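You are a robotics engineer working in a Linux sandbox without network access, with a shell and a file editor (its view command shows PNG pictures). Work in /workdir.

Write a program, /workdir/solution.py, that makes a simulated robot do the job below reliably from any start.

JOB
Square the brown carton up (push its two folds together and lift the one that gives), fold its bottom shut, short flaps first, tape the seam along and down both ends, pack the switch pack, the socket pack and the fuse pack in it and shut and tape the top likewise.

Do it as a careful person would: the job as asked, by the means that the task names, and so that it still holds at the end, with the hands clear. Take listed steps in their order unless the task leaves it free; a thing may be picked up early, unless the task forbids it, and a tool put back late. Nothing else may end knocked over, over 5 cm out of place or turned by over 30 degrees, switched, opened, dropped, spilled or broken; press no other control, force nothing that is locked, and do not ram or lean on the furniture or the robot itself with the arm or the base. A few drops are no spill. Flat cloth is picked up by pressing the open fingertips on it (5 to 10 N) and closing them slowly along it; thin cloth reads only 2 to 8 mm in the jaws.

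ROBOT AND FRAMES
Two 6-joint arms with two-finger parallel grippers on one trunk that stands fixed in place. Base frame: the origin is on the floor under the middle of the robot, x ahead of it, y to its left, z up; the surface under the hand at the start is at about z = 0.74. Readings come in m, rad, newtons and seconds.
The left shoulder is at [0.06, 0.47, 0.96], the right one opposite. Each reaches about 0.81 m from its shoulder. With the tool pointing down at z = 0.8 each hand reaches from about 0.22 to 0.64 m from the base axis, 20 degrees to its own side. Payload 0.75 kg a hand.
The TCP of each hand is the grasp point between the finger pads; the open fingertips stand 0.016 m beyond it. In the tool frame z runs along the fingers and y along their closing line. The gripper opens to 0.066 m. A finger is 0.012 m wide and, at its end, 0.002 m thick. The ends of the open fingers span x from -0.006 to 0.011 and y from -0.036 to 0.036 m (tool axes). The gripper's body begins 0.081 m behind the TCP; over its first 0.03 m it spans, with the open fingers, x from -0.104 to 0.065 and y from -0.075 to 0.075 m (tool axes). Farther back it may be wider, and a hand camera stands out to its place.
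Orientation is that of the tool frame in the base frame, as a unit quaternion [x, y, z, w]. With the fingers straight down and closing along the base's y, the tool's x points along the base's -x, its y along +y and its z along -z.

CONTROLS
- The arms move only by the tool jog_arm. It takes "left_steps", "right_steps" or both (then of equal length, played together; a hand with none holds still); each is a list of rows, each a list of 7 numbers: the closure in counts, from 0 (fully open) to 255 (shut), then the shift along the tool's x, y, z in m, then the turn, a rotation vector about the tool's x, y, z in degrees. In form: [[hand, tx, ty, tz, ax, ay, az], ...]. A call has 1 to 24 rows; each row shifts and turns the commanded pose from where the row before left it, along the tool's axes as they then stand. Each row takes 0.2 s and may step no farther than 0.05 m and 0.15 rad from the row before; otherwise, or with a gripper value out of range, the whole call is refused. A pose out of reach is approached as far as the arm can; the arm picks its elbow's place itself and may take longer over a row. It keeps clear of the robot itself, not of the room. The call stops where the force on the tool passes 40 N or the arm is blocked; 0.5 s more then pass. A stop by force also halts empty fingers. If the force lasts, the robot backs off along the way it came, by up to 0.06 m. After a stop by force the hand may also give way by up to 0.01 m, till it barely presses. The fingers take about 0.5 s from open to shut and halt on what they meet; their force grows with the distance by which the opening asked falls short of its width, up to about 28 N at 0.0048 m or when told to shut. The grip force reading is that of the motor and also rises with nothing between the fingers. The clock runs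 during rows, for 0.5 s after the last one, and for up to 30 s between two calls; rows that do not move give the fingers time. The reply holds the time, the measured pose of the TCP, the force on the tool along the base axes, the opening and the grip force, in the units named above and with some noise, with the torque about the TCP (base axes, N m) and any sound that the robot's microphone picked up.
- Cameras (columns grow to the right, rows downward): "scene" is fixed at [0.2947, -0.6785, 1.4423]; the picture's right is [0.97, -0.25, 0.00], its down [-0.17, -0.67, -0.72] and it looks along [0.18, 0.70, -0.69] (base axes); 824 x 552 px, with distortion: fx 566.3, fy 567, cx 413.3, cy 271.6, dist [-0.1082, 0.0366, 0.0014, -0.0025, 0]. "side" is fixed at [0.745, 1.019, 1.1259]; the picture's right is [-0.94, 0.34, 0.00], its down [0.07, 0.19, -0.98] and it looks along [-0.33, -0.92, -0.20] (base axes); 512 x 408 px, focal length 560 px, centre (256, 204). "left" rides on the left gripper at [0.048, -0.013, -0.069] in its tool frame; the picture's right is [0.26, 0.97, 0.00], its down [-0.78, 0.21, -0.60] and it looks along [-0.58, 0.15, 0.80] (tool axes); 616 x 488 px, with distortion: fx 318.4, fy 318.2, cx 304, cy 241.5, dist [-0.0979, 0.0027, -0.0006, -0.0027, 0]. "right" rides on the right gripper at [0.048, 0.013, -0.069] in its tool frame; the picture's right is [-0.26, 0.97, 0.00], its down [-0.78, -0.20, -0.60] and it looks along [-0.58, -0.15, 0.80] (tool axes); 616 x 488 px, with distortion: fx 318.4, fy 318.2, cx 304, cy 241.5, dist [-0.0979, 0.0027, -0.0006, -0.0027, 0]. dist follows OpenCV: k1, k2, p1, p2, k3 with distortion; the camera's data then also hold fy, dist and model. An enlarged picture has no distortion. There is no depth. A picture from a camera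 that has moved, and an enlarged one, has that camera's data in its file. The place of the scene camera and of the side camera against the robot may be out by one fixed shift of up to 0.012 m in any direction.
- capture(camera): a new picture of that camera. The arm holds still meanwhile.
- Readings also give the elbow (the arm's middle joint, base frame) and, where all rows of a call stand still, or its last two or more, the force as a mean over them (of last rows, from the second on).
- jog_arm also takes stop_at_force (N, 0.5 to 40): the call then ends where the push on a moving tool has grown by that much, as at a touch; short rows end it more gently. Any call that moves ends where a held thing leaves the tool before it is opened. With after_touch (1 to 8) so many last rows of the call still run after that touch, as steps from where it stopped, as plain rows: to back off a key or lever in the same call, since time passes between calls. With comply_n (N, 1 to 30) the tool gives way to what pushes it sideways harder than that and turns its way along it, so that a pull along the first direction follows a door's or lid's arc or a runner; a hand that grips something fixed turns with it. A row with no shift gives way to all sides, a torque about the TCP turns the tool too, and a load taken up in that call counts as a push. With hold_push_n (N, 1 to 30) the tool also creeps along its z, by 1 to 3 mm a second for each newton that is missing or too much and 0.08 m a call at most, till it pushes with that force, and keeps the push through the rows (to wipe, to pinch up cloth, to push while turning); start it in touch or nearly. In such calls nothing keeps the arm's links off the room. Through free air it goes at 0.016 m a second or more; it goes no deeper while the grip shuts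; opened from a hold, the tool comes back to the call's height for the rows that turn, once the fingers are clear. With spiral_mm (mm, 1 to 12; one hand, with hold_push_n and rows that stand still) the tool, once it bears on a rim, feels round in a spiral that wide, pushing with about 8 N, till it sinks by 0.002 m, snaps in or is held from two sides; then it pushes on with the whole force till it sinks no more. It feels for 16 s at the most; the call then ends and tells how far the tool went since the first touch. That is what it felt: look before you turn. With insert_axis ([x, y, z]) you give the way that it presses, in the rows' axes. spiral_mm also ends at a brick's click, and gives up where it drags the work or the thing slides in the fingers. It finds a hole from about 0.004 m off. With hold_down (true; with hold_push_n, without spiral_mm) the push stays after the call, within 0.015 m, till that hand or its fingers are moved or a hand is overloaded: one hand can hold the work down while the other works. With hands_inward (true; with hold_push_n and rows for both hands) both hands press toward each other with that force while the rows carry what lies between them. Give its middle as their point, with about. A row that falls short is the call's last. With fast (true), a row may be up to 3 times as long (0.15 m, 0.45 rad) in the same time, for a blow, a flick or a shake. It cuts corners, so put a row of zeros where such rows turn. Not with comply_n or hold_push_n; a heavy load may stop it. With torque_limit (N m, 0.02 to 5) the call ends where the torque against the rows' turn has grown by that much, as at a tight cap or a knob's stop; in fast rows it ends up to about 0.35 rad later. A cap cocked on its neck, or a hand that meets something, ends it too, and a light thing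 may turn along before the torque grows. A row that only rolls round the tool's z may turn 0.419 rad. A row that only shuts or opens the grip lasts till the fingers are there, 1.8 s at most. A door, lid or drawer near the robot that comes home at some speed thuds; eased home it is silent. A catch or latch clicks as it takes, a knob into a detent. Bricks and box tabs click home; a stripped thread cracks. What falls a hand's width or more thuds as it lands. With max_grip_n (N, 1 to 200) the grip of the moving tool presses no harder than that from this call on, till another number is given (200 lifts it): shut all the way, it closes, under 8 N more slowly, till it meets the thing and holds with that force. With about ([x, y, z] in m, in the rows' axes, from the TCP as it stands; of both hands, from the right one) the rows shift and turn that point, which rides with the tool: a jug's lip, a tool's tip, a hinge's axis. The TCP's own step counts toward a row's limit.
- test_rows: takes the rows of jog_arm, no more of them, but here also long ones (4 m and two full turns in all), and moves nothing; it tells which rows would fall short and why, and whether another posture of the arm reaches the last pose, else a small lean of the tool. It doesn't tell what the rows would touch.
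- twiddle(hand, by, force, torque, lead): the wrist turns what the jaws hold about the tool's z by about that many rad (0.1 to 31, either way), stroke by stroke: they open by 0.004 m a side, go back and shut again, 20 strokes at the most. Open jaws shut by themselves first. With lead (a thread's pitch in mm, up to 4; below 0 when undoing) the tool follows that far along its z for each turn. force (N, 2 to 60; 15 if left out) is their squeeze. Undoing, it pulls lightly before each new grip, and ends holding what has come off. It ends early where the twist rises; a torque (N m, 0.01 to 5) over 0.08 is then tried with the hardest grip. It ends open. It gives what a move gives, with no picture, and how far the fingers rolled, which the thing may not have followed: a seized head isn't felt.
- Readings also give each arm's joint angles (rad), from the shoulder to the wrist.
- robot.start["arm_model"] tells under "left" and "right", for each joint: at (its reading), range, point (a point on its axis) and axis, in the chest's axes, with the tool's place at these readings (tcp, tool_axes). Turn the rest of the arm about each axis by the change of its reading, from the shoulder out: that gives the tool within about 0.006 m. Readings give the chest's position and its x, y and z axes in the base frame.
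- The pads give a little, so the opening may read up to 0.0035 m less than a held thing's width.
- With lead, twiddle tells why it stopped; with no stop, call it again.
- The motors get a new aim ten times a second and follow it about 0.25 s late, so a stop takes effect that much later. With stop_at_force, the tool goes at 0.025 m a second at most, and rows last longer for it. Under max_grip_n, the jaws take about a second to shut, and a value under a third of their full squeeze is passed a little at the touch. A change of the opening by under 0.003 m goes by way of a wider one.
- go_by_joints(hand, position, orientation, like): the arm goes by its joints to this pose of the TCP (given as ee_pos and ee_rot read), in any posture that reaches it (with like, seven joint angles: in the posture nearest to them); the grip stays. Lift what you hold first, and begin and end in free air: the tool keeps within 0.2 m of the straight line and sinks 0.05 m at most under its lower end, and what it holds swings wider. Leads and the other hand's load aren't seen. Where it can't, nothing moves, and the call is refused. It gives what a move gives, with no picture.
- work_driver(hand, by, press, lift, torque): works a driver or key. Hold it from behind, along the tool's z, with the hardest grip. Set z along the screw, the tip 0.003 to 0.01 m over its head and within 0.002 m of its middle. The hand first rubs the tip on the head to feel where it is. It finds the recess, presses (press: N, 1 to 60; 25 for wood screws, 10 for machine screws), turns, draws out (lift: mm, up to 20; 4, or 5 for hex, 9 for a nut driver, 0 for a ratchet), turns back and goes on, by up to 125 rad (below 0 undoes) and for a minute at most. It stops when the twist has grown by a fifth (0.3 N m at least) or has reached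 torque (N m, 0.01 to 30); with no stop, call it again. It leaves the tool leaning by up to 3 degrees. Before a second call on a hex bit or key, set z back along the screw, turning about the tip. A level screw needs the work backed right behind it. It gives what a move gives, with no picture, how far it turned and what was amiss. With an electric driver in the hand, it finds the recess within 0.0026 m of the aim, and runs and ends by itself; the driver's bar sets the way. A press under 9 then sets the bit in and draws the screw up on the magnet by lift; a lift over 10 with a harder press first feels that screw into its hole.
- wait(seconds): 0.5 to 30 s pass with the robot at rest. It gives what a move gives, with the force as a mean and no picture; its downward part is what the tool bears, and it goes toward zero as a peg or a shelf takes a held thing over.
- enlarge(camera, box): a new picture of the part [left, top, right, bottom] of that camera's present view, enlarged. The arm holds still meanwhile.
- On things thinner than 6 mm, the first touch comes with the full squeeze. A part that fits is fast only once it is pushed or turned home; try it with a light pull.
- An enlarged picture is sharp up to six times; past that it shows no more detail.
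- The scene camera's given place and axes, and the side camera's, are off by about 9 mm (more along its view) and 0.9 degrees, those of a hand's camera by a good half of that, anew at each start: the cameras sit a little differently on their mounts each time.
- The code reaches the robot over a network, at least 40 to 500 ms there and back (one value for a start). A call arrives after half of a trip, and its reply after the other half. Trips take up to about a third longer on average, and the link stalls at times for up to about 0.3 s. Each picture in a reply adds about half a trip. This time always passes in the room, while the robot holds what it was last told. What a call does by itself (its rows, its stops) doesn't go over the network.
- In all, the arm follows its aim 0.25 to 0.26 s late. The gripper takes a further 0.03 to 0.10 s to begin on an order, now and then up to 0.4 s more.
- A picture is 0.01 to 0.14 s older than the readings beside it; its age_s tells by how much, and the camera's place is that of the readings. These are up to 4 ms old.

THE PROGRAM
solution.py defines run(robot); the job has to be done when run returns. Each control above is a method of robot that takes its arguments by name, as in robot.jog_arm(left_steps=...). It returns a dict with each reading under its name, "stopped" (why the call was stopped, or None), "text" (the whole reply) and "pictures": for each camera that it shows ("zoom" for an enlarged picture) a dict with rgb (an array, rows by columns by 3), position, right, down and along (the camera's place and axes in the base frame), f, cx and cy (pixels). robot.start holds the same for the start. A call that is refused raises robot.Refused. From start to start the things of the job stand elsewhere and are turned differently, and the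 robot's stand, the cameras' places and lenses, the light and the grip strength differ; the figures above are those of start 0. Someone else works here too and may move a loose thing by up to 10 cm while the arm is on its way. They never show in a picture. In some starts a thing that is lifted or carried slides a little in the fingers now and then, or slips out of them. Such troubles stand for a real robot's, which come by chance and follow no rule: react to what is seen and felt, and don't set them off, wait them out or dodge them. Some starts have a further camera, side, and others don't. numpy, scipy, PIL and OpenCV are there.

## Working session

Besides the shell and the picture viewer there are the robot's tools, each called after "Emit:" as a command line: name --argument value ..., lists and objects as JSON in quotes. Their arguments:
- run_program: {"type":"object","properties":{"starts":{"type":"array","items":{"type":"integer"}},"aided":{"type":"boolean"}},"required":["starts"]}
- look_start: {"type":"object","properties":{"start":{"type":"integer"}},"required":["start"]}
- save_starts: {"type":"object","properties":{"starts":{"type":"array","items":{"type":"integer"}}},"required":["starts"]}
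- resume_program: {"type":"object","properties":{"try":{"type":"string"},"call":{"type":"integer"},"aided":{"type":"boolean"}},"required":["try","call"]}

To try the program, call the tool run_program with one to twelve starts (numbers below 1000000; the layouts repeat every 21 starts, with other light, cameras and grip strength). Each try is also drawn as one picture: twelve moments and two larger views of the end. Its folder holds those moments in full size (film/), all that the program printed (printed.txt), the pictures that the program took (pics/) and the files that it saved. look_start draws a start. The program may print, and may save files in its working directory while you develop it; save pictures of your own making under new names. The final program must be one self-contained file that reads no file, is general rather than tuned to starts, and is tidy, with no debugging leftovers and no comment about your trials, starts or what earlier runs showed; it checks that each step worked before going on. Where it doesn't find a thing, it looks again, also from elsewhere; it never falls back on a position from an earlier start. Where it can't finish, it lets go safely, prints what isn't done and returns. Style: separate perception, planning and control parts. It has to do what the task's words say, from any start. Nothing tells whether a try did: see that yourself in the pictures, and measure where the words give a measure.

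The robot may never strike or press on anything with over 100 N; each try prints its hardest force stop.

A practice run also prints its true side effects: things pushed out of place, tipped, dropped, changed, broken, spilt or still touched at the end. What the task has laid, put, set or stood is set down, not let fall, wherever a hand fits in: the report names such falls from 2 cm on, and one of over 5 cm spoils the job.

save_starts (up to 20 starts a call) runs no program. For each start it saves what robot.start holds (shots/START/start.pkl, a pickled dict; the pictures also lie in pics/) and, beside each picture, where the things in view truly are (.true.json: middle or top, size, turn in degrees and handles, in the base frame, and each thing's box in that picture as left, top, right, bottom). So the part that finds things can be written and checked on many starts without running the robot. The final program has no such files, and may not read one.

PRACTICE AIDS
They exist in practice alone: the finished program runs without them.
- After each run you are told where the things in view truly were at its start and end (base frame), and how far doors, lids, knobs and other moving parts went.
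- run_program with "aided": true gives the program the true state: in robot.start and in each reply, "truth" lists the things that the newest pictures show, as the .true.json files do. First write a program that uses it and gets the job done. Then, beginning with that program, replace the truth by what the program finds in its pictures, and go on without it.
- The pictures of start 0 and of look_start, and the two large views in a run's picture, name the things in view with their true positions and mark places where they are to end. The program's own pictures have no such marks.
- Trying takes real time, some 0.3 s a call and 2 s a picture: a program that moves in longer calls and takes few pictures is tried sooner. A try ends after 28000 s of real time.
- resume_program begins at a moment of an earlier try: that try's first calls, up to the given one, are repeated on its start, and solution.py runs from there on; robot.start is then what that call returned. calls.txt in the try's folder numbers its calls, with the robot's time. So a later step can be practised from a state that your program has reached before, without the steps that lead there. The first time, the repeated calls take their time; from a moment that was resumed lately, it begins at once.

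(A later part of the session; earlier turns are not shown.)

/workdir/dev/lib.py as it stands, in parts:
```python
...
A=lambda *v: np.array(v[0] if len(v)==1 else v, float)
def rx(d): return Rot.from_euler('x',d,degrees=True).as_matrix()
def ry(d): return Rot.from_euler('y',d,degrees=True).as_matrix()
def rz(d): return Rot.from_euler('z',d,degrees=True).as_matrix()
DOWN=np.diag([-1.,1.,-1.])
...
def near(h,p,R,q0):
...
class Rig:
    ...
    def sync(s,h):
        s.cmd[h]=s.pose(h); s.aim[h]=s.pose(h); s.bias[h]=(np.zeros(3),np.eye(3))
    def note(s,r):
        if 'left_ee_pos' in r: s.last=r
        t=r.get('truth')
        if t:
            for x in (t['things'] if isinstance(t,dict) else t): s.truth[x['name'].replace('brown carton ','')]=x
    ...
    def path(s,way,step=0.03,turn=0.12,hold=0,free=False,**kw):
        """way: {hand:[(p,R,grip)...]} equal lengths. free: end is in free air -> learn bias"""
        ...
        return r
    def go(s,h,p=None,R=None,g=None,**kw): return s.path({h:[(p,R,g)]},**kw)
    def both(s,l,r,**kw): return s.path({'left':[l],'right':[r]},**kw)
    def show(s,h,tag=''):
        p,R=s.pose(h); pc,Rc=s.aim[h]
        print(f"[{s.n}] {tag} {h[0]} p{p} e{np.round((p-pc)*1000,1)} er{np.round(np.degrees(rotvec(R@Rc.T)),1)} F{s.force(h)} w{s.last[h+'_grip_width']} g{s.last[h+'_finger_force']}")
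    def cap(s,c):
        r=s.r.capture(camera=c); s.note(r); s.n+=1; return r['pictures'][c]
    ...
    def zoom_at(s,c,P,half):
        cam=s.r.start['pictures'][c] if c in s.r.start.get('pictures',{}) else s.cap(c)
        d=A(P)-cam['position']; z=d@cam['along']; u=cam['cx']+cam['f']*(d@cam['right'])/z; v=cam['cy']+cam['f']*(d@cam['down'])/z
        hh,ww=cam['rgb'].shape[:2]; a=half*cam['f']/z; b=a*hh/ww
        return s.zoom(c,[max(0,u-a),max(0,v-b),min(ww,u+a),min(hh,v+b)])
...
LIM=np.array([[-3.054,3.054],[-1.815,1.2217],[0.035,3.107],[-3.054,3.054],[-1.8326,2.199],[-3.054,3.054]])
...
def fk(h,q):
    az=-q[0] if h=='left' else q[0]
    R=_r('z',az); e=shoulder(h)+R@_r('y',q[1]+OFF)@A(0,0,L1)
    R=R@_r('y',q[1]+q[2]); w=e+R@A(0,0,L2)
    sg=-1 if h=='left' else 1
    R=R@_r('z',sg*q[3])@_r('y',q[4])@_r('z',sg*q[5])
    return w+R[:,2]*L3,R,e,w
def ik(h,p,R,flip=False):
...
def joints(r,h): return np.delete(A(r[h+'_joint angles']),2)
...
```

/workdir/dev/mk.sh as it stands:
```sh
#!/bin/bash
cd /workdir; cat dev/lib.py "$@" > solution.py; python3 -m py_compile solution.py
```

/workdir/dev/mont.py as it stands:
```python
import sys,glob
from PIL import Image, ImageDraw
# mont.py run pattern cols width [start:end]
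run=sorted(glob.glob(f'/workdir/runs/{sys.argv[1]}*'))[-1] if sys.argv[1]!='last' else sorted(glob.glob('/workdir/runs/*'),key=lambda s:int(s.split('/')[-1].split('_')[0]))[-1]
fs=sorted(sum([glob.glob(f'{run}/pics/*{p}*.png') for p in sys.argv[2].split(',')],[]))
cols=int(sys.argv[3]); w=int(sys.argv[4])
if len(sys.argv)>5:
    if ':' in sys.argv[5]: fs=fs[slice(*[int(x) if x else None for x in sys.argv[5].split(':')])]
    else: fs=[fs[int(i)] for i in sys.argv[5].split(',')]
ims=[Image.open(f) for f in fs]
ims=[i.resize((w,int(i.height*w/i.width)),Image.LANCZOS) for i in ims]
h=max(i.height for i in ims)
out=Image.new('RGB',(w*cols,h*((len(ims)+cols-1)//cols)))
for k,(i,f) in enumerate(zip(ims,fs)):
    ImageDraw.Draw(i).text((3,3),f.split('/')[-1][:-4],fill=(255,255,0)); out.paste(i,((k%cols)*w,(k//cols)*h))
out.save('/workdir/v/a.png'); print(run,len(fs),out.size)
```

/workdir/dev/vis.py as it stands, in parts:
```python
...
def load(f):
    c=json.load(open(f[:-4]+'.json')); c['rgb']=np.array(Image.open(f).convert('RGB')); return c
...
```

View /workdir/v/a.png

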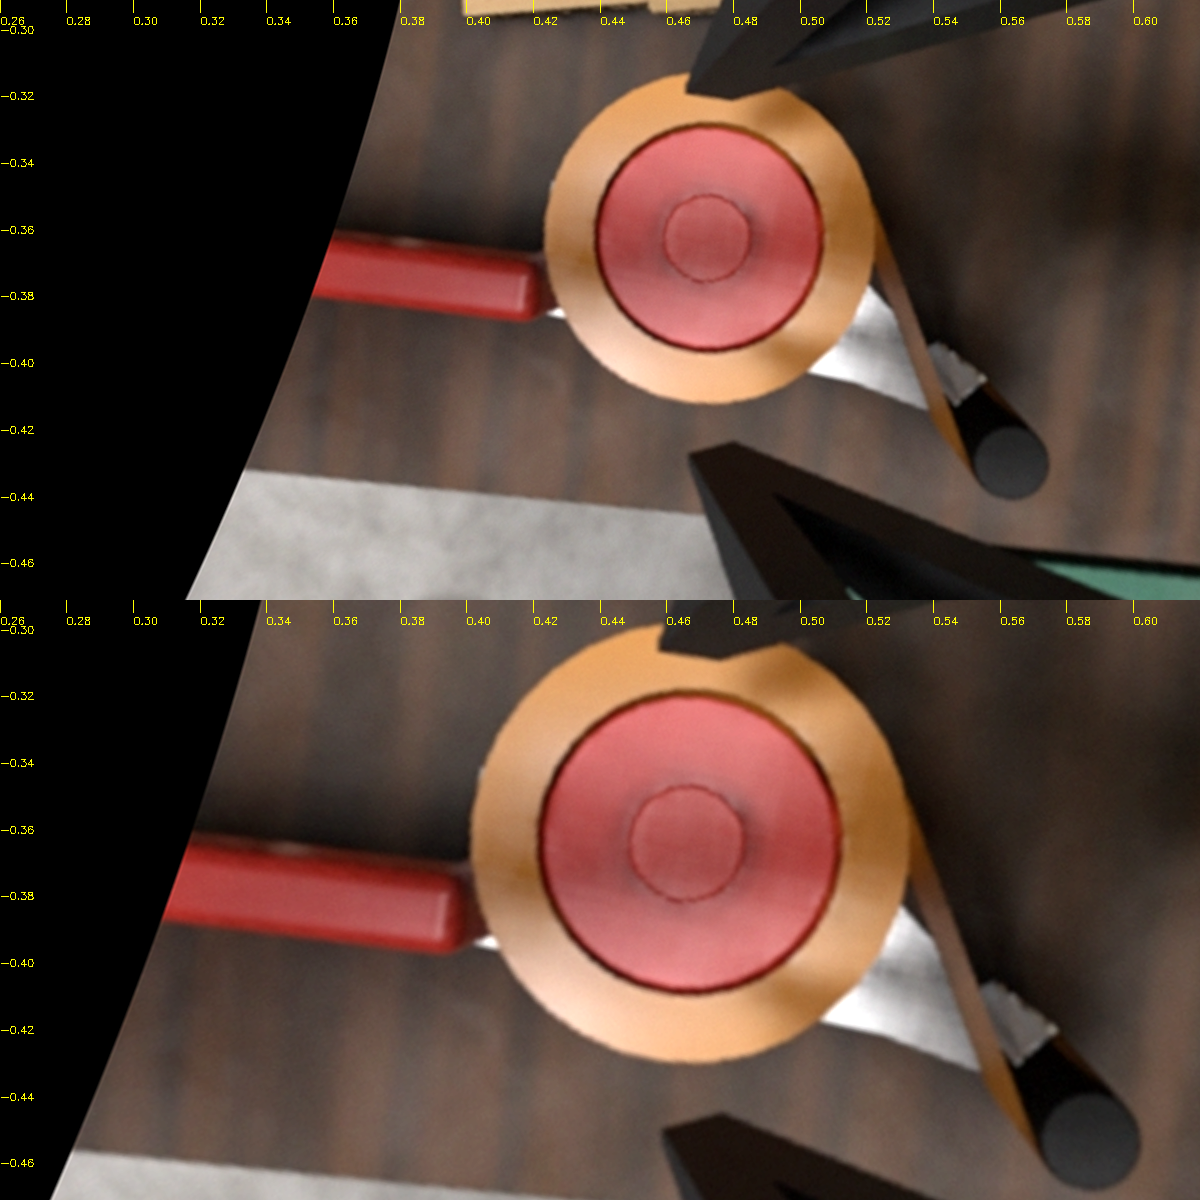

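```bash
cd /workdir; cat > dev/e8.py <<'E'
def run(robot):
    g=Rig(robot)
    g.both(([0.35,0.3,1.05],DOWN),([0.33,-0.36,0.95],DOWN),free=True)
    g.cap('right'); G=g.truth['red tape gun']; print(G)
    Rg=rz(G['yaw']); hp=A(G['handles'][0]); gp=hp+Rg@A(0.04,0,-0.004)
    R=Rg@DOWN
    g.go('right',gp+0.07*Z,R,free=True); g.go('right',gp+0.03*Z,R,free=True); g.go('right',gp,R,step=.01); g.show('right'); g.cap('right')
    g.go('right',g=255); g.show('right','grip'); print(g.truth['red tape gun'])
    g.go('right',gp+0.1*Z,R,step=.01,hold=2); g.show('right','lift'); print(g.truth['red tape gun']); g.cap('right')
    g.note(robot.wait(seconds=10)); g.show('right','wait'); print(g.truth['red tape gun'])
    g.zoom_at('side',gp+0.1*Z+Rg@A(0.06,0,0),0.2)
    # upright, nose forward
    RU=np.column_stack([[1,0,0],[0,0,1],[0,-1,0]])@DOWN
    P=A(0.33,-0.05,1.0)
    g.path({'right':[(gp+0.2*Z,R),(P,RU)]},step=.02,turn=.08,hold=2); g.show('right','up'); print(g.truth['red tape gun']); g.cap('right')
    g.zoom_at('side',P+A(0.07,0,0),0.19); g.zoom_at('side',P+A(0.17,0,-0.02),0.06)
    g.zoom_at('scene',P+A(0.17,0,-0.02),0.06)
    g.note(robot.wait(seconds=10)); g.show('right','wait'); print(g.truth['red tape gun'])
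    g.go('right',P,rz(50)@RU,turn=.08); g.zoom_at('side',P+rz(50)@A(0.17,0,-0.02),0.06)
    g.go('right',P,rz(-40)@RU,turn=.08); g.zoom_at('side',P+rz(-40)@A(0.17,0,-0.02),0.06);g.zoom_at('scene',P+rz(-40)@A(0.17,0,-0.02),0.06)
    g.go('right',P,RU,turn=.08); print(g.truth['red tape gun'])
E
dev/mk.sh dev/e8.py
```

```text
(no output)
```

Emit:
run_program --starts '[3]' --aided true

```text
start 3: the program ran to its end; ended at 53 s after 24 calls; force stops 0; side effects: pk gun is still touched; picture: runs/019_start3/film.png
truly, at the start (base frame, m): brown carton middle [0.441, -0.016, 0.742], turned -81.0 degrees; switch pack middle [0.394, 0.199, 0.757], turned -23.0 degrees; brown carton inside top [0.397, -0.023, 0.818], turned -81.0 degrees; socket pack middle [0.609, 0.167, 0.759], turned -26.0 degrees; fuse pack middle [0.633, -0.07, 0.757], turned 108.0 degrees; brown carton left bottom flap middle [0.352, 0.006, 0.748], turned to 0.0 degrees (shut 90.0, open 0.0); brown carton back bottom flap middle [0.376, -0.178, 0.751], turned to 0.0 degrees (shut 90.0, open 0.0); brown carton left wall middle [0.436, 0.019, 0.748], turned to 2.0 degrees (shut 90.0, open 0.0); brown carton front bottom flap middle [0.353, -0.03, 0.742], turned to 0.0 degrees (shut 90.0, open 0.0); brown carton right bottom flap middle [0.386, -0.212, 0.744], turned to -0.0 degrees (shut 90.0, open 0.0); brown carton back wall middle [0.464, -0.164, 0.751], turned to 178.0 degrees (shut 90.0, open 0.0); brown carton left top flap middle [0.52, 0.032, 0.748], turned to 0.0 degrees (shut 90.0, open 0.0); brown carton right wall middle [0.47, -0.199, 0.744], turned to 2.0 degrees (shut 90.0, open 0.0); brown carton front top flap middle [0.529, -0.002, 0.742], turned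 to 0.0 degrees (shut 90.0, open 0.0); brown carton back top flap middle [0.552, -0.151, 0.751], turned to 0.0 degrees (shut 90.0, open 0.0); red tape gun middle [0.43, -0.377, 0.769], turned -2.0 degrees
truly, at the end (base frame, m): brown carton middle [0.441, -0.016, 0.742], turned -81.0 degrees; switch pack middle [0.394, 0.199, 0.757], turned -23.0 degrees; brown carton inside top [0.397, -0.023, 0.818], turned -81.0 degrees; socket pack middle [0.609, 0.167, 0.759], turned -26.0 degrees; fuse pack middle [0.633, -0.07, 0.757], turned 108.0 degrees; red tape gun middle [0.366, -0.009, 1.01], turned 49.0 degrees; brown carton left bottom flap middle [0.352, 0.006, 0.748], turned to 0.0 degrees (shut 90.0, open 0.0); brown carton front bottom flap middle [0.353, -0.03, 0.742], turned to 0.0 degrees (shut 90.0, open 0.0); brown carton left wall middle [0.436, 0.019, 0.748], turned to 2.0 degrees (shut 90.0, open 0.0); brown carton back bottom flap middle [0.376, -0.178, 0.751], turned to 0.0 degrees (shut 90.0, open 0.0); brown carton back wall middle [0.464, -0.164, 0.751], turned to 178.0 degrees (shut 90.0, open 0.0); brown carton right bottom flap middle [0.386, -0.212, 0.744], turned to -0.0 degrees (shut 90.0, open 0.0); brown carton right wall middle [0.47, -0.199, 0.744], turned to 2.0 degrees (shut 90.0, open 0.0); brown carton left top flap middle [0.52, 0.032, 0.748], turned to 0.0 degrees (shut 90.0, open 0.0); brown carton front top flap middle [0.529, -0.002, 0.742], turned to 0.0 degrees (shut 90.0, open 0.0); brown carton back top flap middle [0.552, -0.151, 0.751], turned to 0.0 degrees (shut 90.0, open 0.0)
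truly, parts that move: brown carton left bottom flap turns from 90 (shut) to 0 (open) degrees: 0 at the start, 0 to 0 on the way, 0 at the end; brown carton back bottom flap turns from 90 (shut) to 0 (open) degrees: 0 at the start, 0 to 0 on the way, 0 at the end; brown carton left wall turns from 90 (shut) to 0 (open) degrees: 2 at the start, 2 to 2 on the way, 2 at the end; brown carton front bottom flap turns from 90 (shut) to 0 (open) degrees: 0 at the start, 0 to 0 on the way, 0 at the end; brown carton right bottom flap turns from 90 (shut) to 0 (open) degrees: -0 at the start, -0 to -0 on the way, -0 at the end; brown carton back wall turns from 90 (shut) to 0 (open) degrees: 178 at the start, 178 to 178 on the way, 178 at the end; brown carton left top flap turns from 90 (shut) to 0 (open) degrees: 0 at the start, 0 to 0 on the way, 0 at the end; brown carton right wall turns from 90 (shut) to 0 (open) degrees: 2 at the start, 2 to 2 on the way, 2 at the end
{'name': 'red tape gun', 'centre': [0.43, -0.377, 0.769], 'size': [0.307, 0.125, 0.058], 'yaw': -2.0, 'tilt': 0, 'foot_top_z': [0.74, 0.798], 'handles': [[0.336, -0.391, 0.769]]}
[5]  r p[ 0.376  -0.3924  0.7627] e[ 0.  -0.  -2.3] er[ 0.1 -0.   0.2] F[0.3 1.3 2.5] w0.066 g0.1
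[7] grip r p[ 0.376  -0.394   0.7622] e[ 0.  -1.6 -2.8] er[ 0.2  0.1 -0.4] F[1.5 0.8 2.7] w0.0229 g29.2
{'name': 'red tape gun', 'centre': [0.43, -0.378, 0.769], 'size': [0.307, 0.125, 0.058], 'yaw': -1.0, 'tilt': 0, 'foot_top_z': [0.74, 0.798], 'handles': [[0.336, -0.394, 0.769]]}
[8] lift r p[ 0.3763 -0.3949  0.8588] e[ 0.3 -2.5 -6.2] er[-0.1  0.8 -0.1] F[ 0.7  0.6 -9.4] w0.0216 g29.2
{'name': 'red tape gun', 'centre': [0.429, -0.376, 0.835], 'size': [0.307, 0.125, 0.058], 'yaw': 3.0, 'tilt': 30, 'foot_top_z': [0.73, 0.939], 'handles': [[0.349, -0.398, 0.882]]}
[9] wait r p[ 0.378  -0.3941  0.861 ] e[ 2.  -1.7 -4. ] er[ 0.   0.5 -0.1] F[ 2.6  0.8 -7.4] w0.0216 g29.3
{'name': 'red tape gun', 'centre': [0.43, -0.375, 0.836], 'size': [0.307, 0.125, 0.058], 'yaw': 3.0, 'tilt': 30, 'foot_top_z': [0.73, 0.942], 'handles': [[0.351, -0.397, 0.884]]}
[12] up r p[ 0.33   -0.0549  0.9883] e[  0.   -4.9 -11.7] er[-2.3  0.7  0.2] F[-6.6 -5.2 -0.7] w0.0216 g29.1
{'name': 'red tape gun', 'centre': [0.366, -0.013, 1.007], 'size': [0.307, 0.125, 0.058], 'yaw': 41.0, 'tilt': 85, 'foot_top_z': [0.937, 1.078], 'handles': [[0.297, -0.075, 0.987]]}
[16] wait r p[ 0.3309 -0.0536  0.9892] e[  0.9  -3.6 -10.8] er[-1.9  0.6  0.2] F[-3.  -3.4 -1. ] w0.0216 g29.1
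{'name': 'red tape gun', 'centre': [0.366, -0.012, 1.009], 'size': [0.307, 0.125, 0.058], 'yaw': 41.0, 'tilt': 85, 'foot_top_z': [0.938, 1.08], 'handles': [[0.298, -0.074, 0.988]]}
  UNREACH right [ 0.33 -0.05  1.  ] (array([ 0.9792,  0.2087,  2.2952,  3.0788,  0.9341, -1.5334]), np.False_)
  UNREACH right [ 0.33 -0.05  1.  ] (array([ 1.0323,  0.2093,  2.2943, -3.0396,  0.9353, -1.6315]), np.False_)
{'name': 'red tape gun', 'centre': [0.366, -0.01, 1.01], 'size': [0.307, 0.125, 0.058], 'yaw': 49.0, 'tilt': 86, 'foot_top_z': [0.942, 1.078], 'handles': [[0.306, -0.081, 0.991]]}
```

```bash
cd /workdir; python dev/mont.py last right,zoom 4 480 2:
```

```text
/workdir/runs/019_start3 10 (1920, 1146)
```

View /workdir/v/a.png

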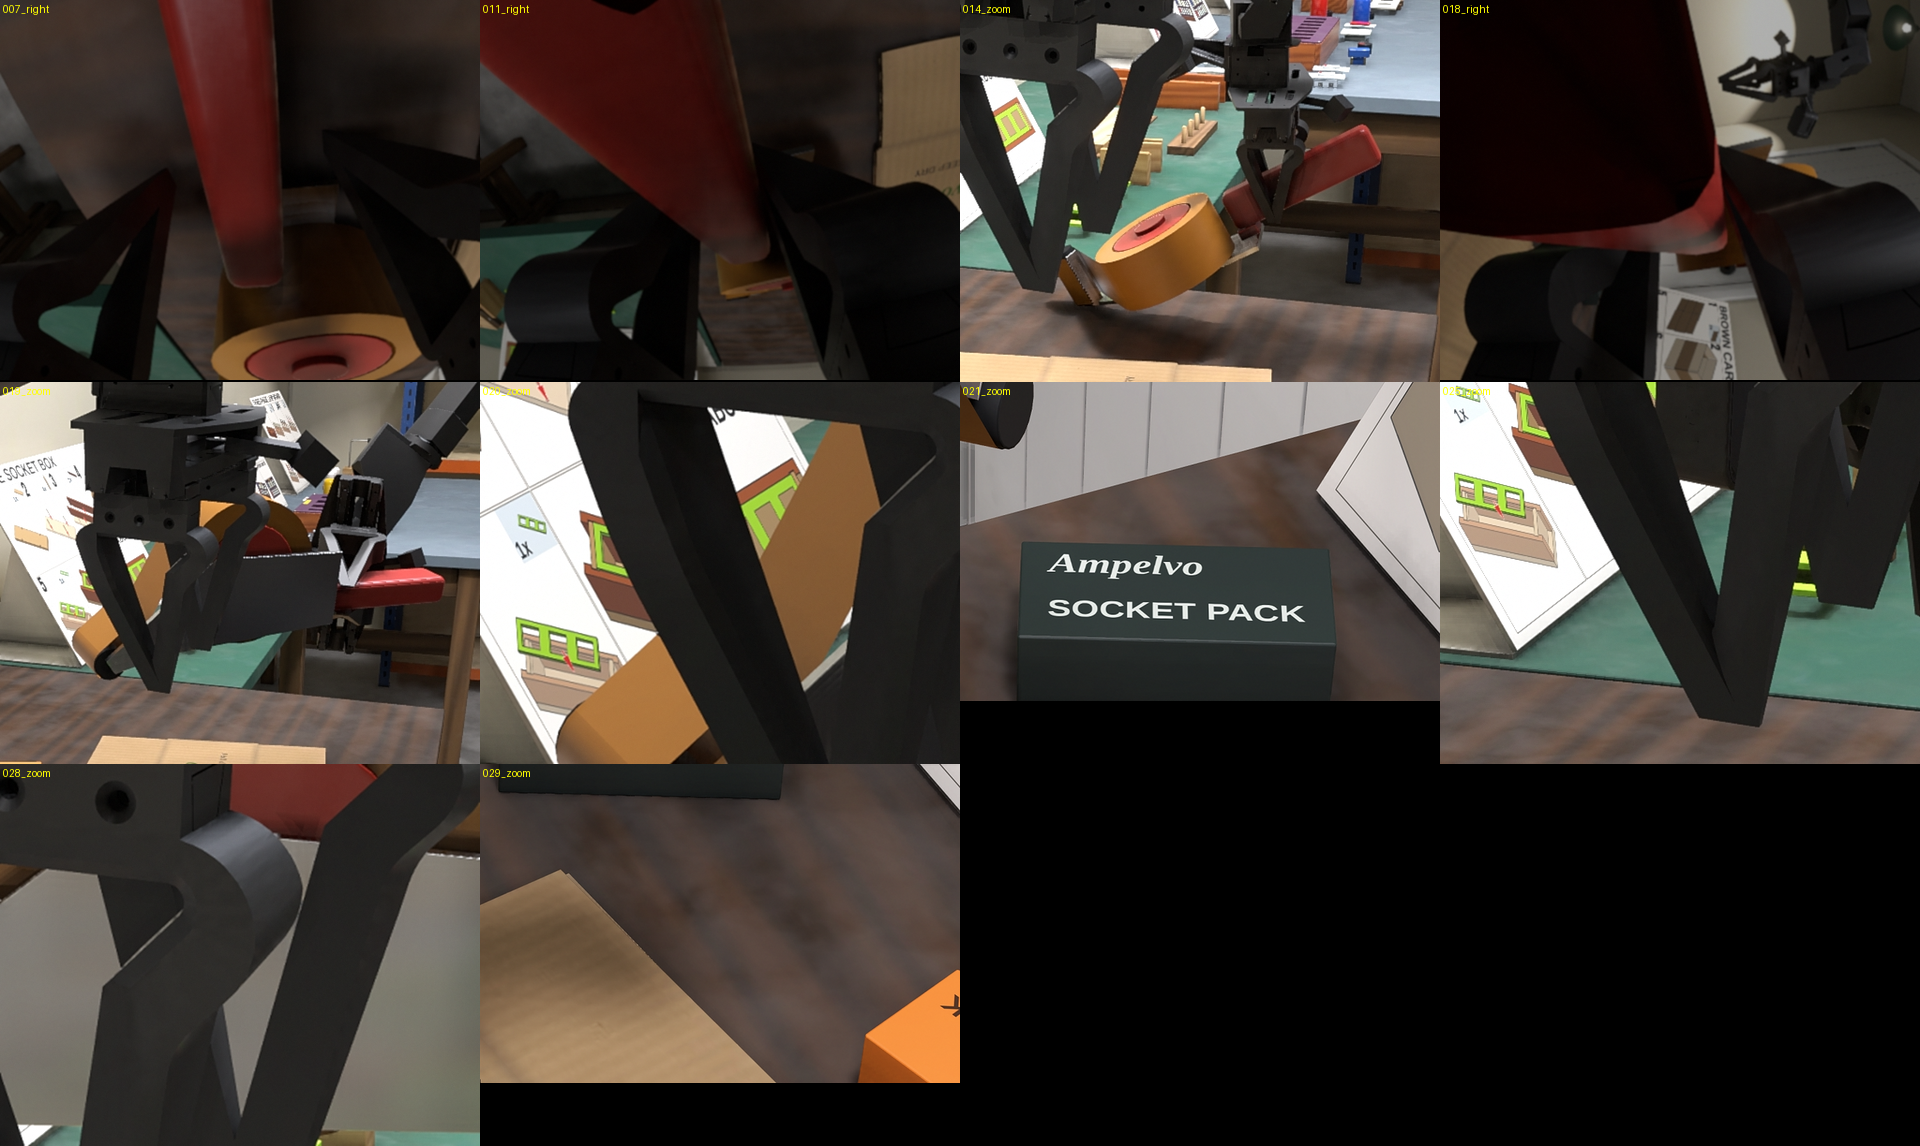

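```bash
cd /workdir
cat > dev/an2.py <<'E'
exec(open('/workdir/dev/lib.py').read())
def show(tag,p,R):
    o=tag
    for f in (False,True):
        q=ik('right',p,R,f)
        o+=' none' if q is None else '  %s%s'%(np.round(q,2),'' if ((q>LIM[:,0]+.02)&(q<LIM[:,1]-.02)).all() else 'X')
    print(o)
for flip in (0,180):
    T=ry(-42)@DOWN@rz(flip)   # tool in gun frame
    print('flip',flip,T[:,2])
    show('grasp',A(.376,-.39,.765),T); show('grasp',A(.55,-.42,.765),rz(10)@T)
    for az,first in ((0,(.5,-.15)),(30,(.46,-.08)),(55,(.40,-.04))):
        for pit,s,z in ((85,-.012,.80),(45,0,.86),(25,.11,.86),(25,.232,.80)):
            G=rz(az)@ry(pit)@rx(90); roller=A(*first,z)-rz(az)@A(s,0,0)
            show(f'az{az} pit{pit}',roller-G@A(.195,-.034,0),G@T)
E
python dev/an2.py
```

```text
flip 0 [ 0.6691  0.     -0.7431]
grasp  [ 0.41  0.4   2.65 -2.68  0.65  3.08]X  [ 0.41  0.4   2.65  0.46 -0.65 -0.06]
grasp  [ 0.07  0.58  2.06  2.86  0.24 -2.94]  [ 0.07  0.58  2.06 -0.28 -0.24  0.2 ]
az0 pit85  [0.36 0.5  1.29 0.86 1.1  1.58]  [ 0.36  0.5   1.29 -2.28 -1.1  -1.56]
az0 pit45  [ 0.64 -0.11  2.2   1.55  0.32  0.48]  [ 0.64 -0.11  2.2  -1.59 -0.32 -2.66]
az0 pit25  [ 1.31 -0.22  2.7  -2.49  0.7  -1.64]  [ 1.31 -0.22  2.7   0.65 -0.7   1.5 ]
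az0 pit25  [ 1.99  0.1   2.71 -1.93  1.15 -1.57]  [ 1.99  0.1   2.71  1.22 -1.15  1.58]
az30 pit85  [0.5  0.81 0.74 0.84 1.54 1.51]  [ 0.5   0.81  0.74 -2.3  -1.54 -1.63]
az30 pit45  [0.49 0.03 2.03 1.31 0.9  0.38]  [ 0.49  0.03  2.03 -1.84 -0.9  -2.76]
az30 pit25  [ 0.45 -0.33  2.79  1.88  0.97 -0.56]  [ 0.45 -0.33  2.79 -1.26 -0.97  2.58]
az30 pit25  [ 0.12 -0.28  3.24  1.8   1.24 -1.05]X  [ 0.12 -0.28  3.24 -1.34 -1.24  2.09]X
az55 pit85 none none
az55 pit45  [0.47 0.18 1.83 1.14 1.3  0.28]  [ 0.47  0.18  1.83 -2.   -1.3  -2.87]
az55 pit25  [ 0.09 -0.04  2.5   1.25  1.46 -0.56]  [ 0.09 -0.04  2.5  -1.89 -1.46  2.58]
az55 pit25  [-0.44  0.09  2.72  0.81  1.51 -0.99]  [-0.44  0.09  2.72 -2.33 -1.51  2.15]
flip 180 [ 0.6691  0.     -0.7431]
grasp  [ 0.41  0.4   2.65 -2.68  0.65 -0.06]  [ 0.41  0.4   2.65  0.46 -0.65  3.08]X
grasp  [0.07 0.58 2.06 2.86 0.24 0.2 ]  [ 0.07  0.58  2.06 -0.28 -0.24 -2.94]
az0 pit85  [ 0.36  0.5   1.29  0.86  1.1  -1.56]  [ 0.36  0.5   1.29 -2.28 -1.1   1.58]
az0 pit45  [ 0.64 -0.11  2.2   1.55  0.32 -2.66]  [ 0.64 -0.11  2.2  -1.59 -0.32  0.48]
az0 pit25  [ 1.31 -0.22  2.7  -2.49  0.7   1.5 ]  [ 1.31 -0.22  2.7   0.65 -0.7  -1.64]
az0 pit25  [ 1.99  0.1   2.71 -1.93  1.15  1.58]  [ 1.99  0.1   2.71  1.22 -1.15 -1.57]
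az30 pit85  [ 0.5   0.81  0.74  0.84  1.54 -1.63]  [ 0.5   0.81  0.74 -2.3  -1.54  1.51]
az30 pit45  [ 0.49  0.03  2.03  1.31  0.9  -2.76]  [ 0.49  0.03  2.03 -1.84 -0.9   0.38]
az30 pit25  [ 0.45 -0.33  2.79  1.88  0.97  2.58]  [ 0.45 -0.33  2.79 -1.26 -0.97 -0.56]
az30 pit25  [ 0.12 -0.28  3.24  1.8   1.24  2.09]X  [ 0.12 -0.28  3.24 -1.34 -1.24 -1.05]X
az55 pit85 none none
az55 pit45  [ 0.47  0.18  1.83  1.14  1.3  -2.87]  [ 0.47  0.18  1.83 -2.   -1.3   0.28]
az55 pit25  [ 0.09 -0.04  2.5   1.25  1.46  2.58]  [ 0.09 -0.04  2.5  -1.89 -1.46 -0.56]
az55 pit25  [-0.44  0.09  2.72  0.81  1.51  2.15]  [-0.44  0.09  2.72 -2.33 -1.51 -0.99]
```

```bash
cd /workdir; python - <<'E'
s=open('dev/lib.py').read()
s=s.replace("    def go(s,h,p=None","""    def jump(s,h,p,R,flip=False):
        q=ik(h,p,R,flip)
        r=s.r.go_by_joints(hand=h,position=list(map(float,p)),orientation=list(map(float,Rot.from_matrix(R).as_quat())),like=list(map(float,np.insert(q,2,0)))); s.note(r); s.n+=1
        if r['stopped']: print('  STOP',r['stopped']); s.sync(h)
        else: s.cmd[h]=(A(p),R); s.aim[h]=(A(p),R); s.bias[h]=(np.zeros(3),np.eye(3))
        if np.abs(joints(r,h)-q).max()>.2: print('  posture',joints(r,h),q)
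    def gun(s):
        t=s.truth['red tape gun']; return f"gun c{t['centre']} h{t.get('handles')} yaw{t.get('yaw')} tilt{t['tilt']}"
    def go(s,h,p=None""")
open('dev/lib.py','w').write(s)
E
cat > dev/e8.py <<'E'
def run(robot):
    g=Rig(robot)
    g.both(([0.25,0.55,1.05],DOWN),([0.33,-0.36,0.95],DOWN),free=True)
    g.cap('right')
    for fl in (180,0):
        G=g.truth['red tape gun']
        Rg=rz(G['yaw']); hp=A(G['handles'][0]); gp=hp+Rg@A(0.045,0,-0.008)
        R=Rg@ry(-40)@DOWN@rz(fl)
        g.jump('right',gp+0.12*Z,R,flip=fl==0)
        g.go('right',gp+0.04*Z,R,free=True); g.go('right',gp,R,step=.008); g.show('right'); print(g.gun())
        g.go('right',g=255); g.show('right','grip'); print(g.gun()); g.zoom_at('side',gp,0.12)
        g.go('right',gp+0.12*Z,R,step=.01,hold=2); g.show('right','lift'); print(g.gun())
        g.note(robot.wait(seconds=10)); print(g.gun())
        g.zoom_at('side',gp+0.12*Z+Rg@A(0.04,0,0),0.17)
        if fl:
            g.go('right',gp+0.004*Z,R,step=.008); g.go('right',g=0); g.go('right',gp+0.12*Z); print(g.gun())
    g.go('right',gp+0.2*Z)
    T=ry(-40)@DOWN; P=A(0.33,-0.1,1.0)
    g.jump('right',P,ry(20)@rx(90)@T); g.show('right','up'); print(g.gun(),joints(g.last,'right')); g.cap('right')
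    for az in (0,40,75):
        Gm=rz(az)@ry(20)@rx(90)
        g.go('right',P,Gm@T,turn=.08); print(g.gun())
        if az==0: g.zoom_at('side',P+Gm@A(0.05,0,0),0.19)
        g.zoom_at('side',P+Gm@A(0.185,-0.025,0),0.06); g.zoom_at('scene',P+Gm@A(0.185,-0.025,0),0.06)
E
dev/mk.sh dev/e8.py
```

```text
(no output)
```

Emit:
run_program --starts '[3]' --aided true

```text
start 3: the program crashed; ended at 58 s after 23 calls; force stops 0; side effects: pk gun is still touched; picture: runs/020_start3/film.png
truly, at the start (base frame, m): brown carton middle [0.441, -0.016, 0.742], turned -81.0 degrees; switch pack middle [0.394, 0.199, 0.757], turned -23.0 degrees; brown carton inside top [0.397, -0.023, 0.818], turned -81.0 degrees; socket pack middle [0.609, 0.167, 0.759], turned -26.0 degrees; fuse pack middle [0.633, -0.07, 0.757], turned 108.0 degrees; brown carton left bottom flap middle [0.352, 0.006, 0.748], turned to 0.0 degrees (shut 90.0, open 0.0); brown carton back bottom flap middle [0.376, -0.178, 0.751], turned to 0.0 degrees (shut 90.0, open 0.0); brown carton left wall middle [0.436, 0.019, 0.748], turned to 2.0 degrees (shut 90.0, open 0.0); brown carton front bottom flap middle [0.353, -0.03, 0.742], turned to 0.0 degrees (shut 90.0, open 0.0); brown carton right bottom flap middle [0.386, -0.212, 0.744], turned to -0.0 degrees (shut 90.0, open 0.0); brown carton back wall middle [0.464, -0.164, 0.751], turned to 178.0 degrees (shut 90.0, open 0.0); brown carton left top flap middle [0.52, 0.032, 0.748], turned to 0.0 degrees (shut 90.0, open 0.0); brown carton right wall middle [0.47, -0.199, 0.744], turned to 2.0 degrees (shut 90.0, open 0.0); brown carton front top flap middle [0.529, -0.002, 0.742], turned to 0.0 degrees (shut 90.0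, open 0.0); brown carton back top flap middle [0.552, -0.151, 0.751], turned to 0.0 degrees (shut 90.0, open 0.0); red tape gun middle [0.43, -0.377, 0.769], turned -2.0 degrees
truly, at the end (base frame, m): brown carton middle [0.442, -0.002, 0.742], turned -84.0 degrees; switch pack middle [0.394, 0.199, 0.757], turned -23.0 degrees; brown carton inside top [0.398, -0.007, 0.818], turned -84.0 degrees; socket pack middle [0.609, 0.167, 0.759], turned -26.0 degrees; fuse pack middle [0.633, -0.07, 0.757], turned 108.0 degrees; red tape gun middle [0.434, -0.346, 0.968], turned 13.0 degrees; brown carton right bottom flap middle [0.378, -0.195, 0.744], turned to -0.0 degrees (shut 90.0, open 0.0); brown carton right wall middle [0.463, -0.186, 0.744], turned to 2.0 degrees (shut 90.0, open 0.0); brown carton back bottom flap middle [0.37, -0.161, 0.751], turned to 0.0 degrees (shut 90.0, open 0.0); brown carton back wall middle [0.459, -0.151, 0.751], turned to 178.0 degrees (shut 90.0, open 0.0); brown carton right top flap middle [0.547, -0.177, 0.744], turned to 0.0 degrees (shut 90.0, open 0.0); brown carton back top flap middle [0.547, -0.141, 0.751], turned to 0.0 degrees (shut 90.0, open 0.0); brown carton front bottom flap middle [0.354, -0.012, 0.742], turned to 0.0 degrees (shut 90.0, open 0.0); brown carton left bottom flap middle [0.354, 0.023, 0.748], turned to 0.0 degrees (shut 90.0, open 0.0)
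truly, parts that move: brown carton left bottom flap turns from 90 (shut) to 0 (open) degrees: 0 at the start, 0 to 0 on the way, 0 at the end; brown carton back bottom flap turns from 90 (shut) to 0 (open) degrees: 0 at the start, 0 to 0 on the way, 0 at the end; brown carton left wall turns from 90 (shut) to 0 (open) degrees: 2 at the start, 2 to 2 on the way, 2 at the end; brown carton front bottom flap turns from 90 (shut) to 0 (open) degrees: 0 at the start, 0 to 0 on the way, 0 at the end; brown carton right bottom flap turns from 90 (shut) to 0 (open) degrees: -0 at the start, -0 to -0 on the way, -0 at the end; brown carton back wall turns from 90 (shut) to 0 (open) degrees: 178 at the start, 178 to 178 on the way, 178 at the end; brown carton left top flap turns from 90 (shut) to 0 (open) degrees: 0 at the start, 0 to 0 on the way, 0 at the end; brown carton right wall turns from 90 (shut) to 0 (open) degrees: 2 at the start, 2 to 2 on the way, 2 at the end
[5]  r p[ 0.3825 -0.3918  0.7607] e[ 1.5  0.8 -0.3] er[-0.2 -0.2  0.1] F[-4.2 -1.9  4.9] w0.066 g0.1
gun c[0.43, -0.377, 0.769] h[[0.336, -0.391, 0.769]] yaw-2.0 tilt0
[6] grip r p[ 0.3839 -0.3915  0.7602] e[ 2.9  1.1 -0.8] er[ 0.2 -0.2 -0.2] F[-3.3 -1.6  1.7] w0.0226 g28.6
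gun c[0.432, -0.361, 0.769] h[[0.338, -0.378, 0.77]] yaw0.0 tilt1
[8] lift r p[ 0.3799 -0.3925  0.8746] e[-1.1  0.1 -6.4] er[-0.2  0.6  0.2] F[-0.5 -0.6 -7.8] w0.0218 g26.4
gun c[0.426, -0.371, 0.874] h[[0.335, -0.392, 0.894]] yaw2.0 tilt13
gun c[0.428, -0.37, 0.877] h[[0.337, -0.391, 0.896]] yaw2.0 tilt12
gun c[0.431, -0.36, 0.769] h[[0.339, -0.385, 0.769]] yaw5.0 tilt0
[15]  r p[ 0.382  -0.3825  0.7646] e[-1.8 -1.4  3.6] er[ 0.2 -0.1 -0.3] F[-15.8  -6.9  30.1] w0.065 g0.0
gun c[0.431, -0.36, 0.771] h[[0.339, -0.385, 0.766]] yaw5.0 tilt3
[16] grip r p[ 0.3845 -0.3789  0.7639] e[0.7 2.2 2.9] er[ 0.3 -0.8  0.1] F[-7.1 -1.9 12.5] w0.0222 g29.1
gun c[0.426, -0.338, 0.769] h[[0.34, -0.378, 0.769]] yaw15.0 tilt0
[18] lift r p[ 0.3799 -0.3839  0.8764] e[-3.9 -2.8 -4.6] er[-0.3  0.8 -0.3] F[ 0.   0.1 -6.5] w0.0221 g28.7
gun c[0.427, -0.34, 0.886] h[[0.341, -0.38, 0.886]] yaw15.0 tilt1
gun c[0.429, -0.339, 0.89] h[[0.343, -0.379, 0.888]] yaw15.0 tilt1
Traceback (most recent call last):
  File "solution.py", line 157, in run
    g.jump('right',P,ry(20)@rx(90)@T); g.show('right','up'); print(g.gun(),joints(g.last,'right')); g.cap('right')
    ~~~~~~^^^^^^^^^^^^^^^^^^^^^^^^^^^
  File "solution.py", line 91, in jump
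    r=s.r.go_by_joints(hand=h,position=list(map(float,p)),orientation=list(map(float,Rot.from_matrix(R).as_quat())),like=list(map(float,np.insert(q,2,0)))); s.note(r); s.n+=1
Refused: it found no way there; nothing moved
```

```bash
cd /workdir; python dev/mont.py last zoom 4 480
```

```text
/workdir/runs/020_start3 4 (1920, 382)
```

View /workdir/v/a.png

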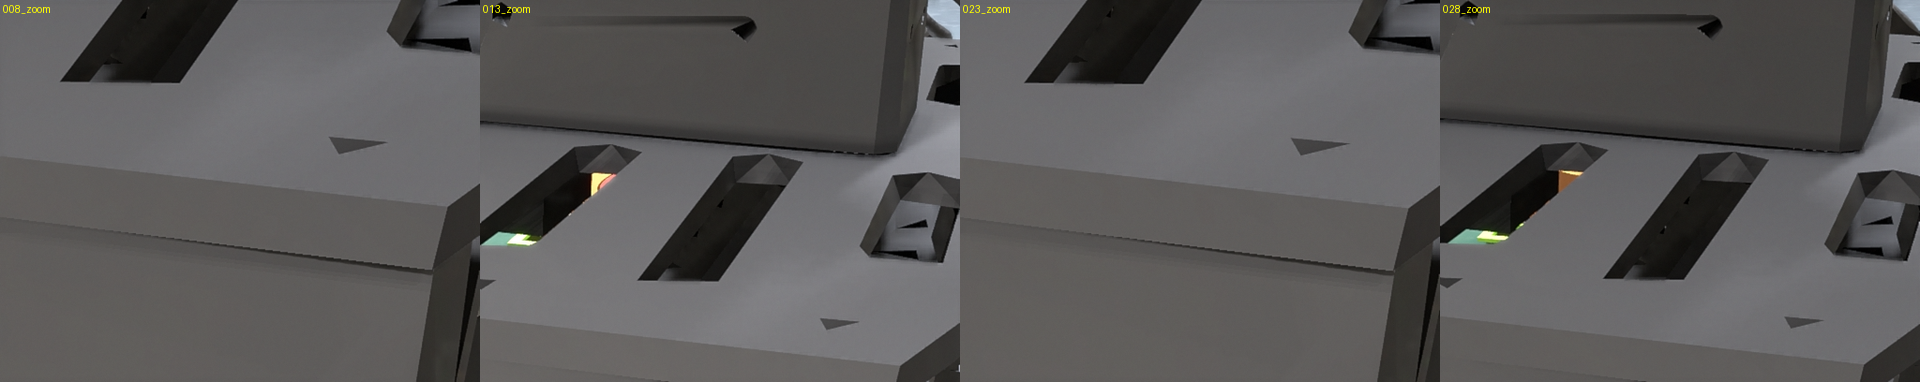

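```bash
cd /workdir; python - <<'E'
import json
for s in (3,19,14,12,17): print(s,json.load(open(f'shots/{s}/pics/000_side.json'))['position'])
s=open('dev/lib.py').read()
s=s.replace("    def gun(s)","""    def jmove(s,h,p,R,flip=False,**kw):
        q1=ik(h,p,R,flip); q0=near(h,*s.aim[h],joints(s.last,h))[0]; n=max(1,int(np.abs(q1-q0).max()/.06))
        s.path({h:[fk(h,q0+(q1-q0)*(i+1)/n)[:2] for i in range(n)]},**kw)
        if np.abs(joints(s.last,h)-q1).max()>.2: print('  posture',joints(s.last,h),q1)
    def gun(s)""")
open('dev/lib.py','w').write(s)
E
cat > dev/e8.py <<'E'
def run(robot):
    g=Rig(robot)
    g.both(([0.2,0.2,1.2],DOWN),([0.33,-0.36,0.95],DOWN),free=True)
    g.cap('right')
    G=g.truth['red tape gun']; T=ry(-33)@DOWN
    Rg=rz(G['yaw']); hp=A(G['handles'][0]); gp=hp+Rg@A(0.045,0,-0.007); R=Rg@T
    g.jmove('right',gp+0.12*Z,R,flip=True)
    g.go('right',gp+0.04*Z,R,free=True); g.go('right',gp,R,step=.008); g.show('right'); print(g.gun())
    g.go('right',g=255); g.show('right','grip'); print(g.gun())
    g.go('right',gp+0.18*Z,R,step=.015,hold=2); g.show('right','lift'); print(g.gun())
    g.zoom_at('side',gp+0.18*Z+Rg@A(0.04,0,0),0.17)
    P=A(0.36,-0.15,0.98)
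    g.jmove('right',P,rz(30)@ry(20)@rx(90)@T); g.show('right','up'); print(g.gun(),joints(g.last,'right')); g.cap('right')
    for az in (30,75,-15):
        Gm=rz(az)@ry(20)@rx(90)
        g.go('right',P,Gm@T,turn=.08); print(g.gun())
        if az==-15: g.zoom_at('side',P+Gm@A(0.05,0,0),0.19)
        g.zoom_at('side',P+Gm@A(0.185,-0.025,0),0.07); g.zoom_at('scene',P+Gm@A(0.185,-0.025,0),0.07)
E
dev/mk.sh dev/e8.py
```

```text
3 [0.2284, 0.6999, 1.1768]
19 [0.1557, 0.6772, 1.0934]
14 [-0.0336, -1.0979, 1.273]
12 [0.1736, 0.8335, 1.0602]
17 [0.2266, 0.7681, 1.0994]
```

Emit:
run_program --starts '[3]' --aided true

```text
start 3: the program ran to its end; ended at 39 s after 22 calls; force stops 0; side effects: pk gun is still touched; picture: runs/021_start3/film.png
truly, at the start (base frame, m): brown carton middle [0.441, -0.016, 0.742], turned -81.0 degrees; switch pack middle [0.394, 0.199, 0.757], turned -23.0 degrees; brown carton inside top [0.397, -0.023, 0.818], turned -81.0 degrees; socket pack middle [0.609, 0.167, 0.759], turned -26.0 degrees; fuse pack middle [0.633, -0.07, 0.757], turned 108.0 degrees; brown carton left bottom flap middle [0.352, 0.006, 0.748], turned to 0.0 degrees (shut 90.0, open 0.0); brown carton back bottom flap middle [0.376, -0.178, 0.751], turned to 0.0 degrees (shut 90.0, open 0.0); brown carton left wall middle [0.436, 0.019, 0.748], turned to 2.0 degrees (shut 90.0, open 0.0); brown carton front bottom flap middle [0.353, -0.03, 0.742], turned to 0.0 degrees (shut 90.0, open 0.0); brown carton right bottom flap middle [0.386, -0.212, 0.744], turned to -0.0 degrees (shut 90.0, open 0.0); brown carton back wall middle [0.464, -0.164, 0.751], turned to 178.0 degrees (shut 90.0, open 0.0); brown carton left top flap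 middle [0.52, 0.032, 0.748], turned to 0.0 degrees (shut 90.0, open 0.0); brown carton right wall middle [0.47, -0.199, 0.744], turned to 2.0 degrees (shut 90.0, open 0.0); brown carton front top flap middle [0.529, -0.002, 0.742], turned to 0.0 degrees (shut 90.0, open 0.0); brown carton back top flap middle [0.552, -0.151, 0.751], turned to 0.0 degrees (shut 90.0, open 0.0); red tape gun middle [0.43, -0.377, 0.769], turned -2.0 degrees
truly, at the end (base frame, m): brown carton middle [0.441, -0.016, 0.742], turned -81.0 degrees; switch pack middle [0.394, 0.199, 0.757], turned -23.0 degrees; brown carton inside top [0.397, -0.023, 0.818], turned -81.0 degrees; socket pack middle [0.609, 0.167, 0.759], turned -26.0 degrees; fuse pack middle [0.633, -0.07, 0.757], turned 108.0 degrees; red tape gun middle [0.417, -0.147, 0.982], turned -4.0 degrees; brown carton back bottom flap middle [0.376, -0.178, 0.751], turned to 0.0 degrees (shut 90.0, open 0.0); brown carton right bottom flap middle [0.386, -0.212, 0.744], turned to -0.0 degrees (shut 90.0, open 0.0); brown carton back wall middle [0.464, -0.164, 0.751], turned to 178.0 degrees (shut 90.0, open 0.0); brown carton front bottom flap middle [0.353, -0.03, 0.742], turned to 0.0 degrees (shut 90.0, open 0.0); brown carton right wall middle [0.47, -0.199, 0.744], turned to 2.0 degrees (shut 90.0, open 0.0); brown carton left bottom flap middle [0.352, 0.006, 0.748], turned to 0.0 degrees (shut 90.0, open 0.0); brown carton left wall middle [0.436, 0.019, 0.748], turned to 2.0 degrees (shut 90.0, open 0.0); brown carton back top flap middle [0.552, -0.151, 0.751], turned to 0.0 degrees (shut 90.0, open 0.0); brown carton right top flap middle [0.553, -0.186, 0.744], turned to -0.0 degrees (shut 90.0, open 0.0);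 brown carton front top flap middle [0.529, -0.002, 0.742], turned to 0.0 degrees (shut 90.0, open 0.0)
truly, parts that move: brown carton left bottom flap turns from 90 (shut) to 0 (open) degrees: 0 at the start, 0 to 0 on the way, 0 at the end; brown carton back bottom flap turns from 90 (shut) to 0 (open) degrees: 0 at the start, 0 to 0 on the way, 0 at the end; brown carton left wall turns from 90 (shut) to 0 (open) degrees: 2 at the start, 2 to 2 on the way, 2 at the end; brown carton front bottom flap turns from 90 (shut) to 0 (open) degrees: 0 at the start, 0 to 0 on the way, 0 at the end; brown carton right bottom flap turns from 90 (shut) to 0 (open) degrees: -0 at the start, -0 to -0 on the way, -0 at the end; brown carton back wall turns from 90 (shut) to 0 (open) degrees: 178 at the start, 178 to 178 on the way, 178 at the end; brown carton left top flap turns from 90 (shut) to 0 (open) degrees: 0 at the start, 0 to 0 on the way, 0 at the end; brown carton right wall turns from 90 (shut) to 0 (open) degrees: 2 at the start, 2 to 2 on the way, 2 at the end
[6]  r p[ 0.3826 -0.3922  0.7639] e[1.6 0.4 1.9] er[0.2 0.  0. ] F[-5.6 -2.4  5.8] w0.0659 g0.1
gun c[0.43, -0.377, 0.769] h[[0.336, -0.391, 0.769]] yaw-2.0 tilt0
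[7] grip r p[ 0.3834 -0.3923  0.7633] e[2.4 0.3 1.3] er[-0.  -0.1 -0.3] F[-3.9 -1.8  4.9] w0.0228 g28.8
gun c[0.431, -0.363, 0.769] h[[0.337, -0.378, 0.769]] yaw-2.0 tilt0
[8] lift r p[ 0.3794 -0.394   0.9374] e[-1.6 -1.4 -4.6] er[-0.7  1.1 -0. ] F[  0.3   0.5 -11. ] w0.0223 g29.0
gun c[0.439, -0.366, 0.95] h[[0.346, -0.383, 0.951]] yaw0.0 tilt3
[11] up r p[ 0.3595 -0.1497  0.9746] e[-0.5  0.3 -5.4] er[-1.4  0.8  0.7] F[-8.1 -2.5 -2.3] w0.0217 g29.2
gun c[0.392, -0.116, 0.974] h[[0.319, -0.175, 0.988]] yaw38.0 tilt87 [ 0.398  0.216  2.194  1.731  1.143 -0.52 ]
gun c[0.392, -0.116, 0.975] h[[0.319, -0.175, 0.988]] yaw38.0 tilt87
gun c[0.369, -0.102, 0.971] h[[0.358, -0.195, 0.988]] yaw83.0 tilt88
  UNREACH right [ 0.36 -0.15  0.98] (array([ 0.7998,  0.0154,  2.4926,  3.0842,  0.7506, -1.24  ]), np.False_)
gun c[0.417, -0.147, 0.982] h[[0.322, -0.141, 0.99]] yaw-4.0 tilt88
```

```bash
cd /workdir; python dev/mont.py last zoom,right 4 480 2:
```

```text
/workdir/runs/021_start3 9 (1920, 1146)
```

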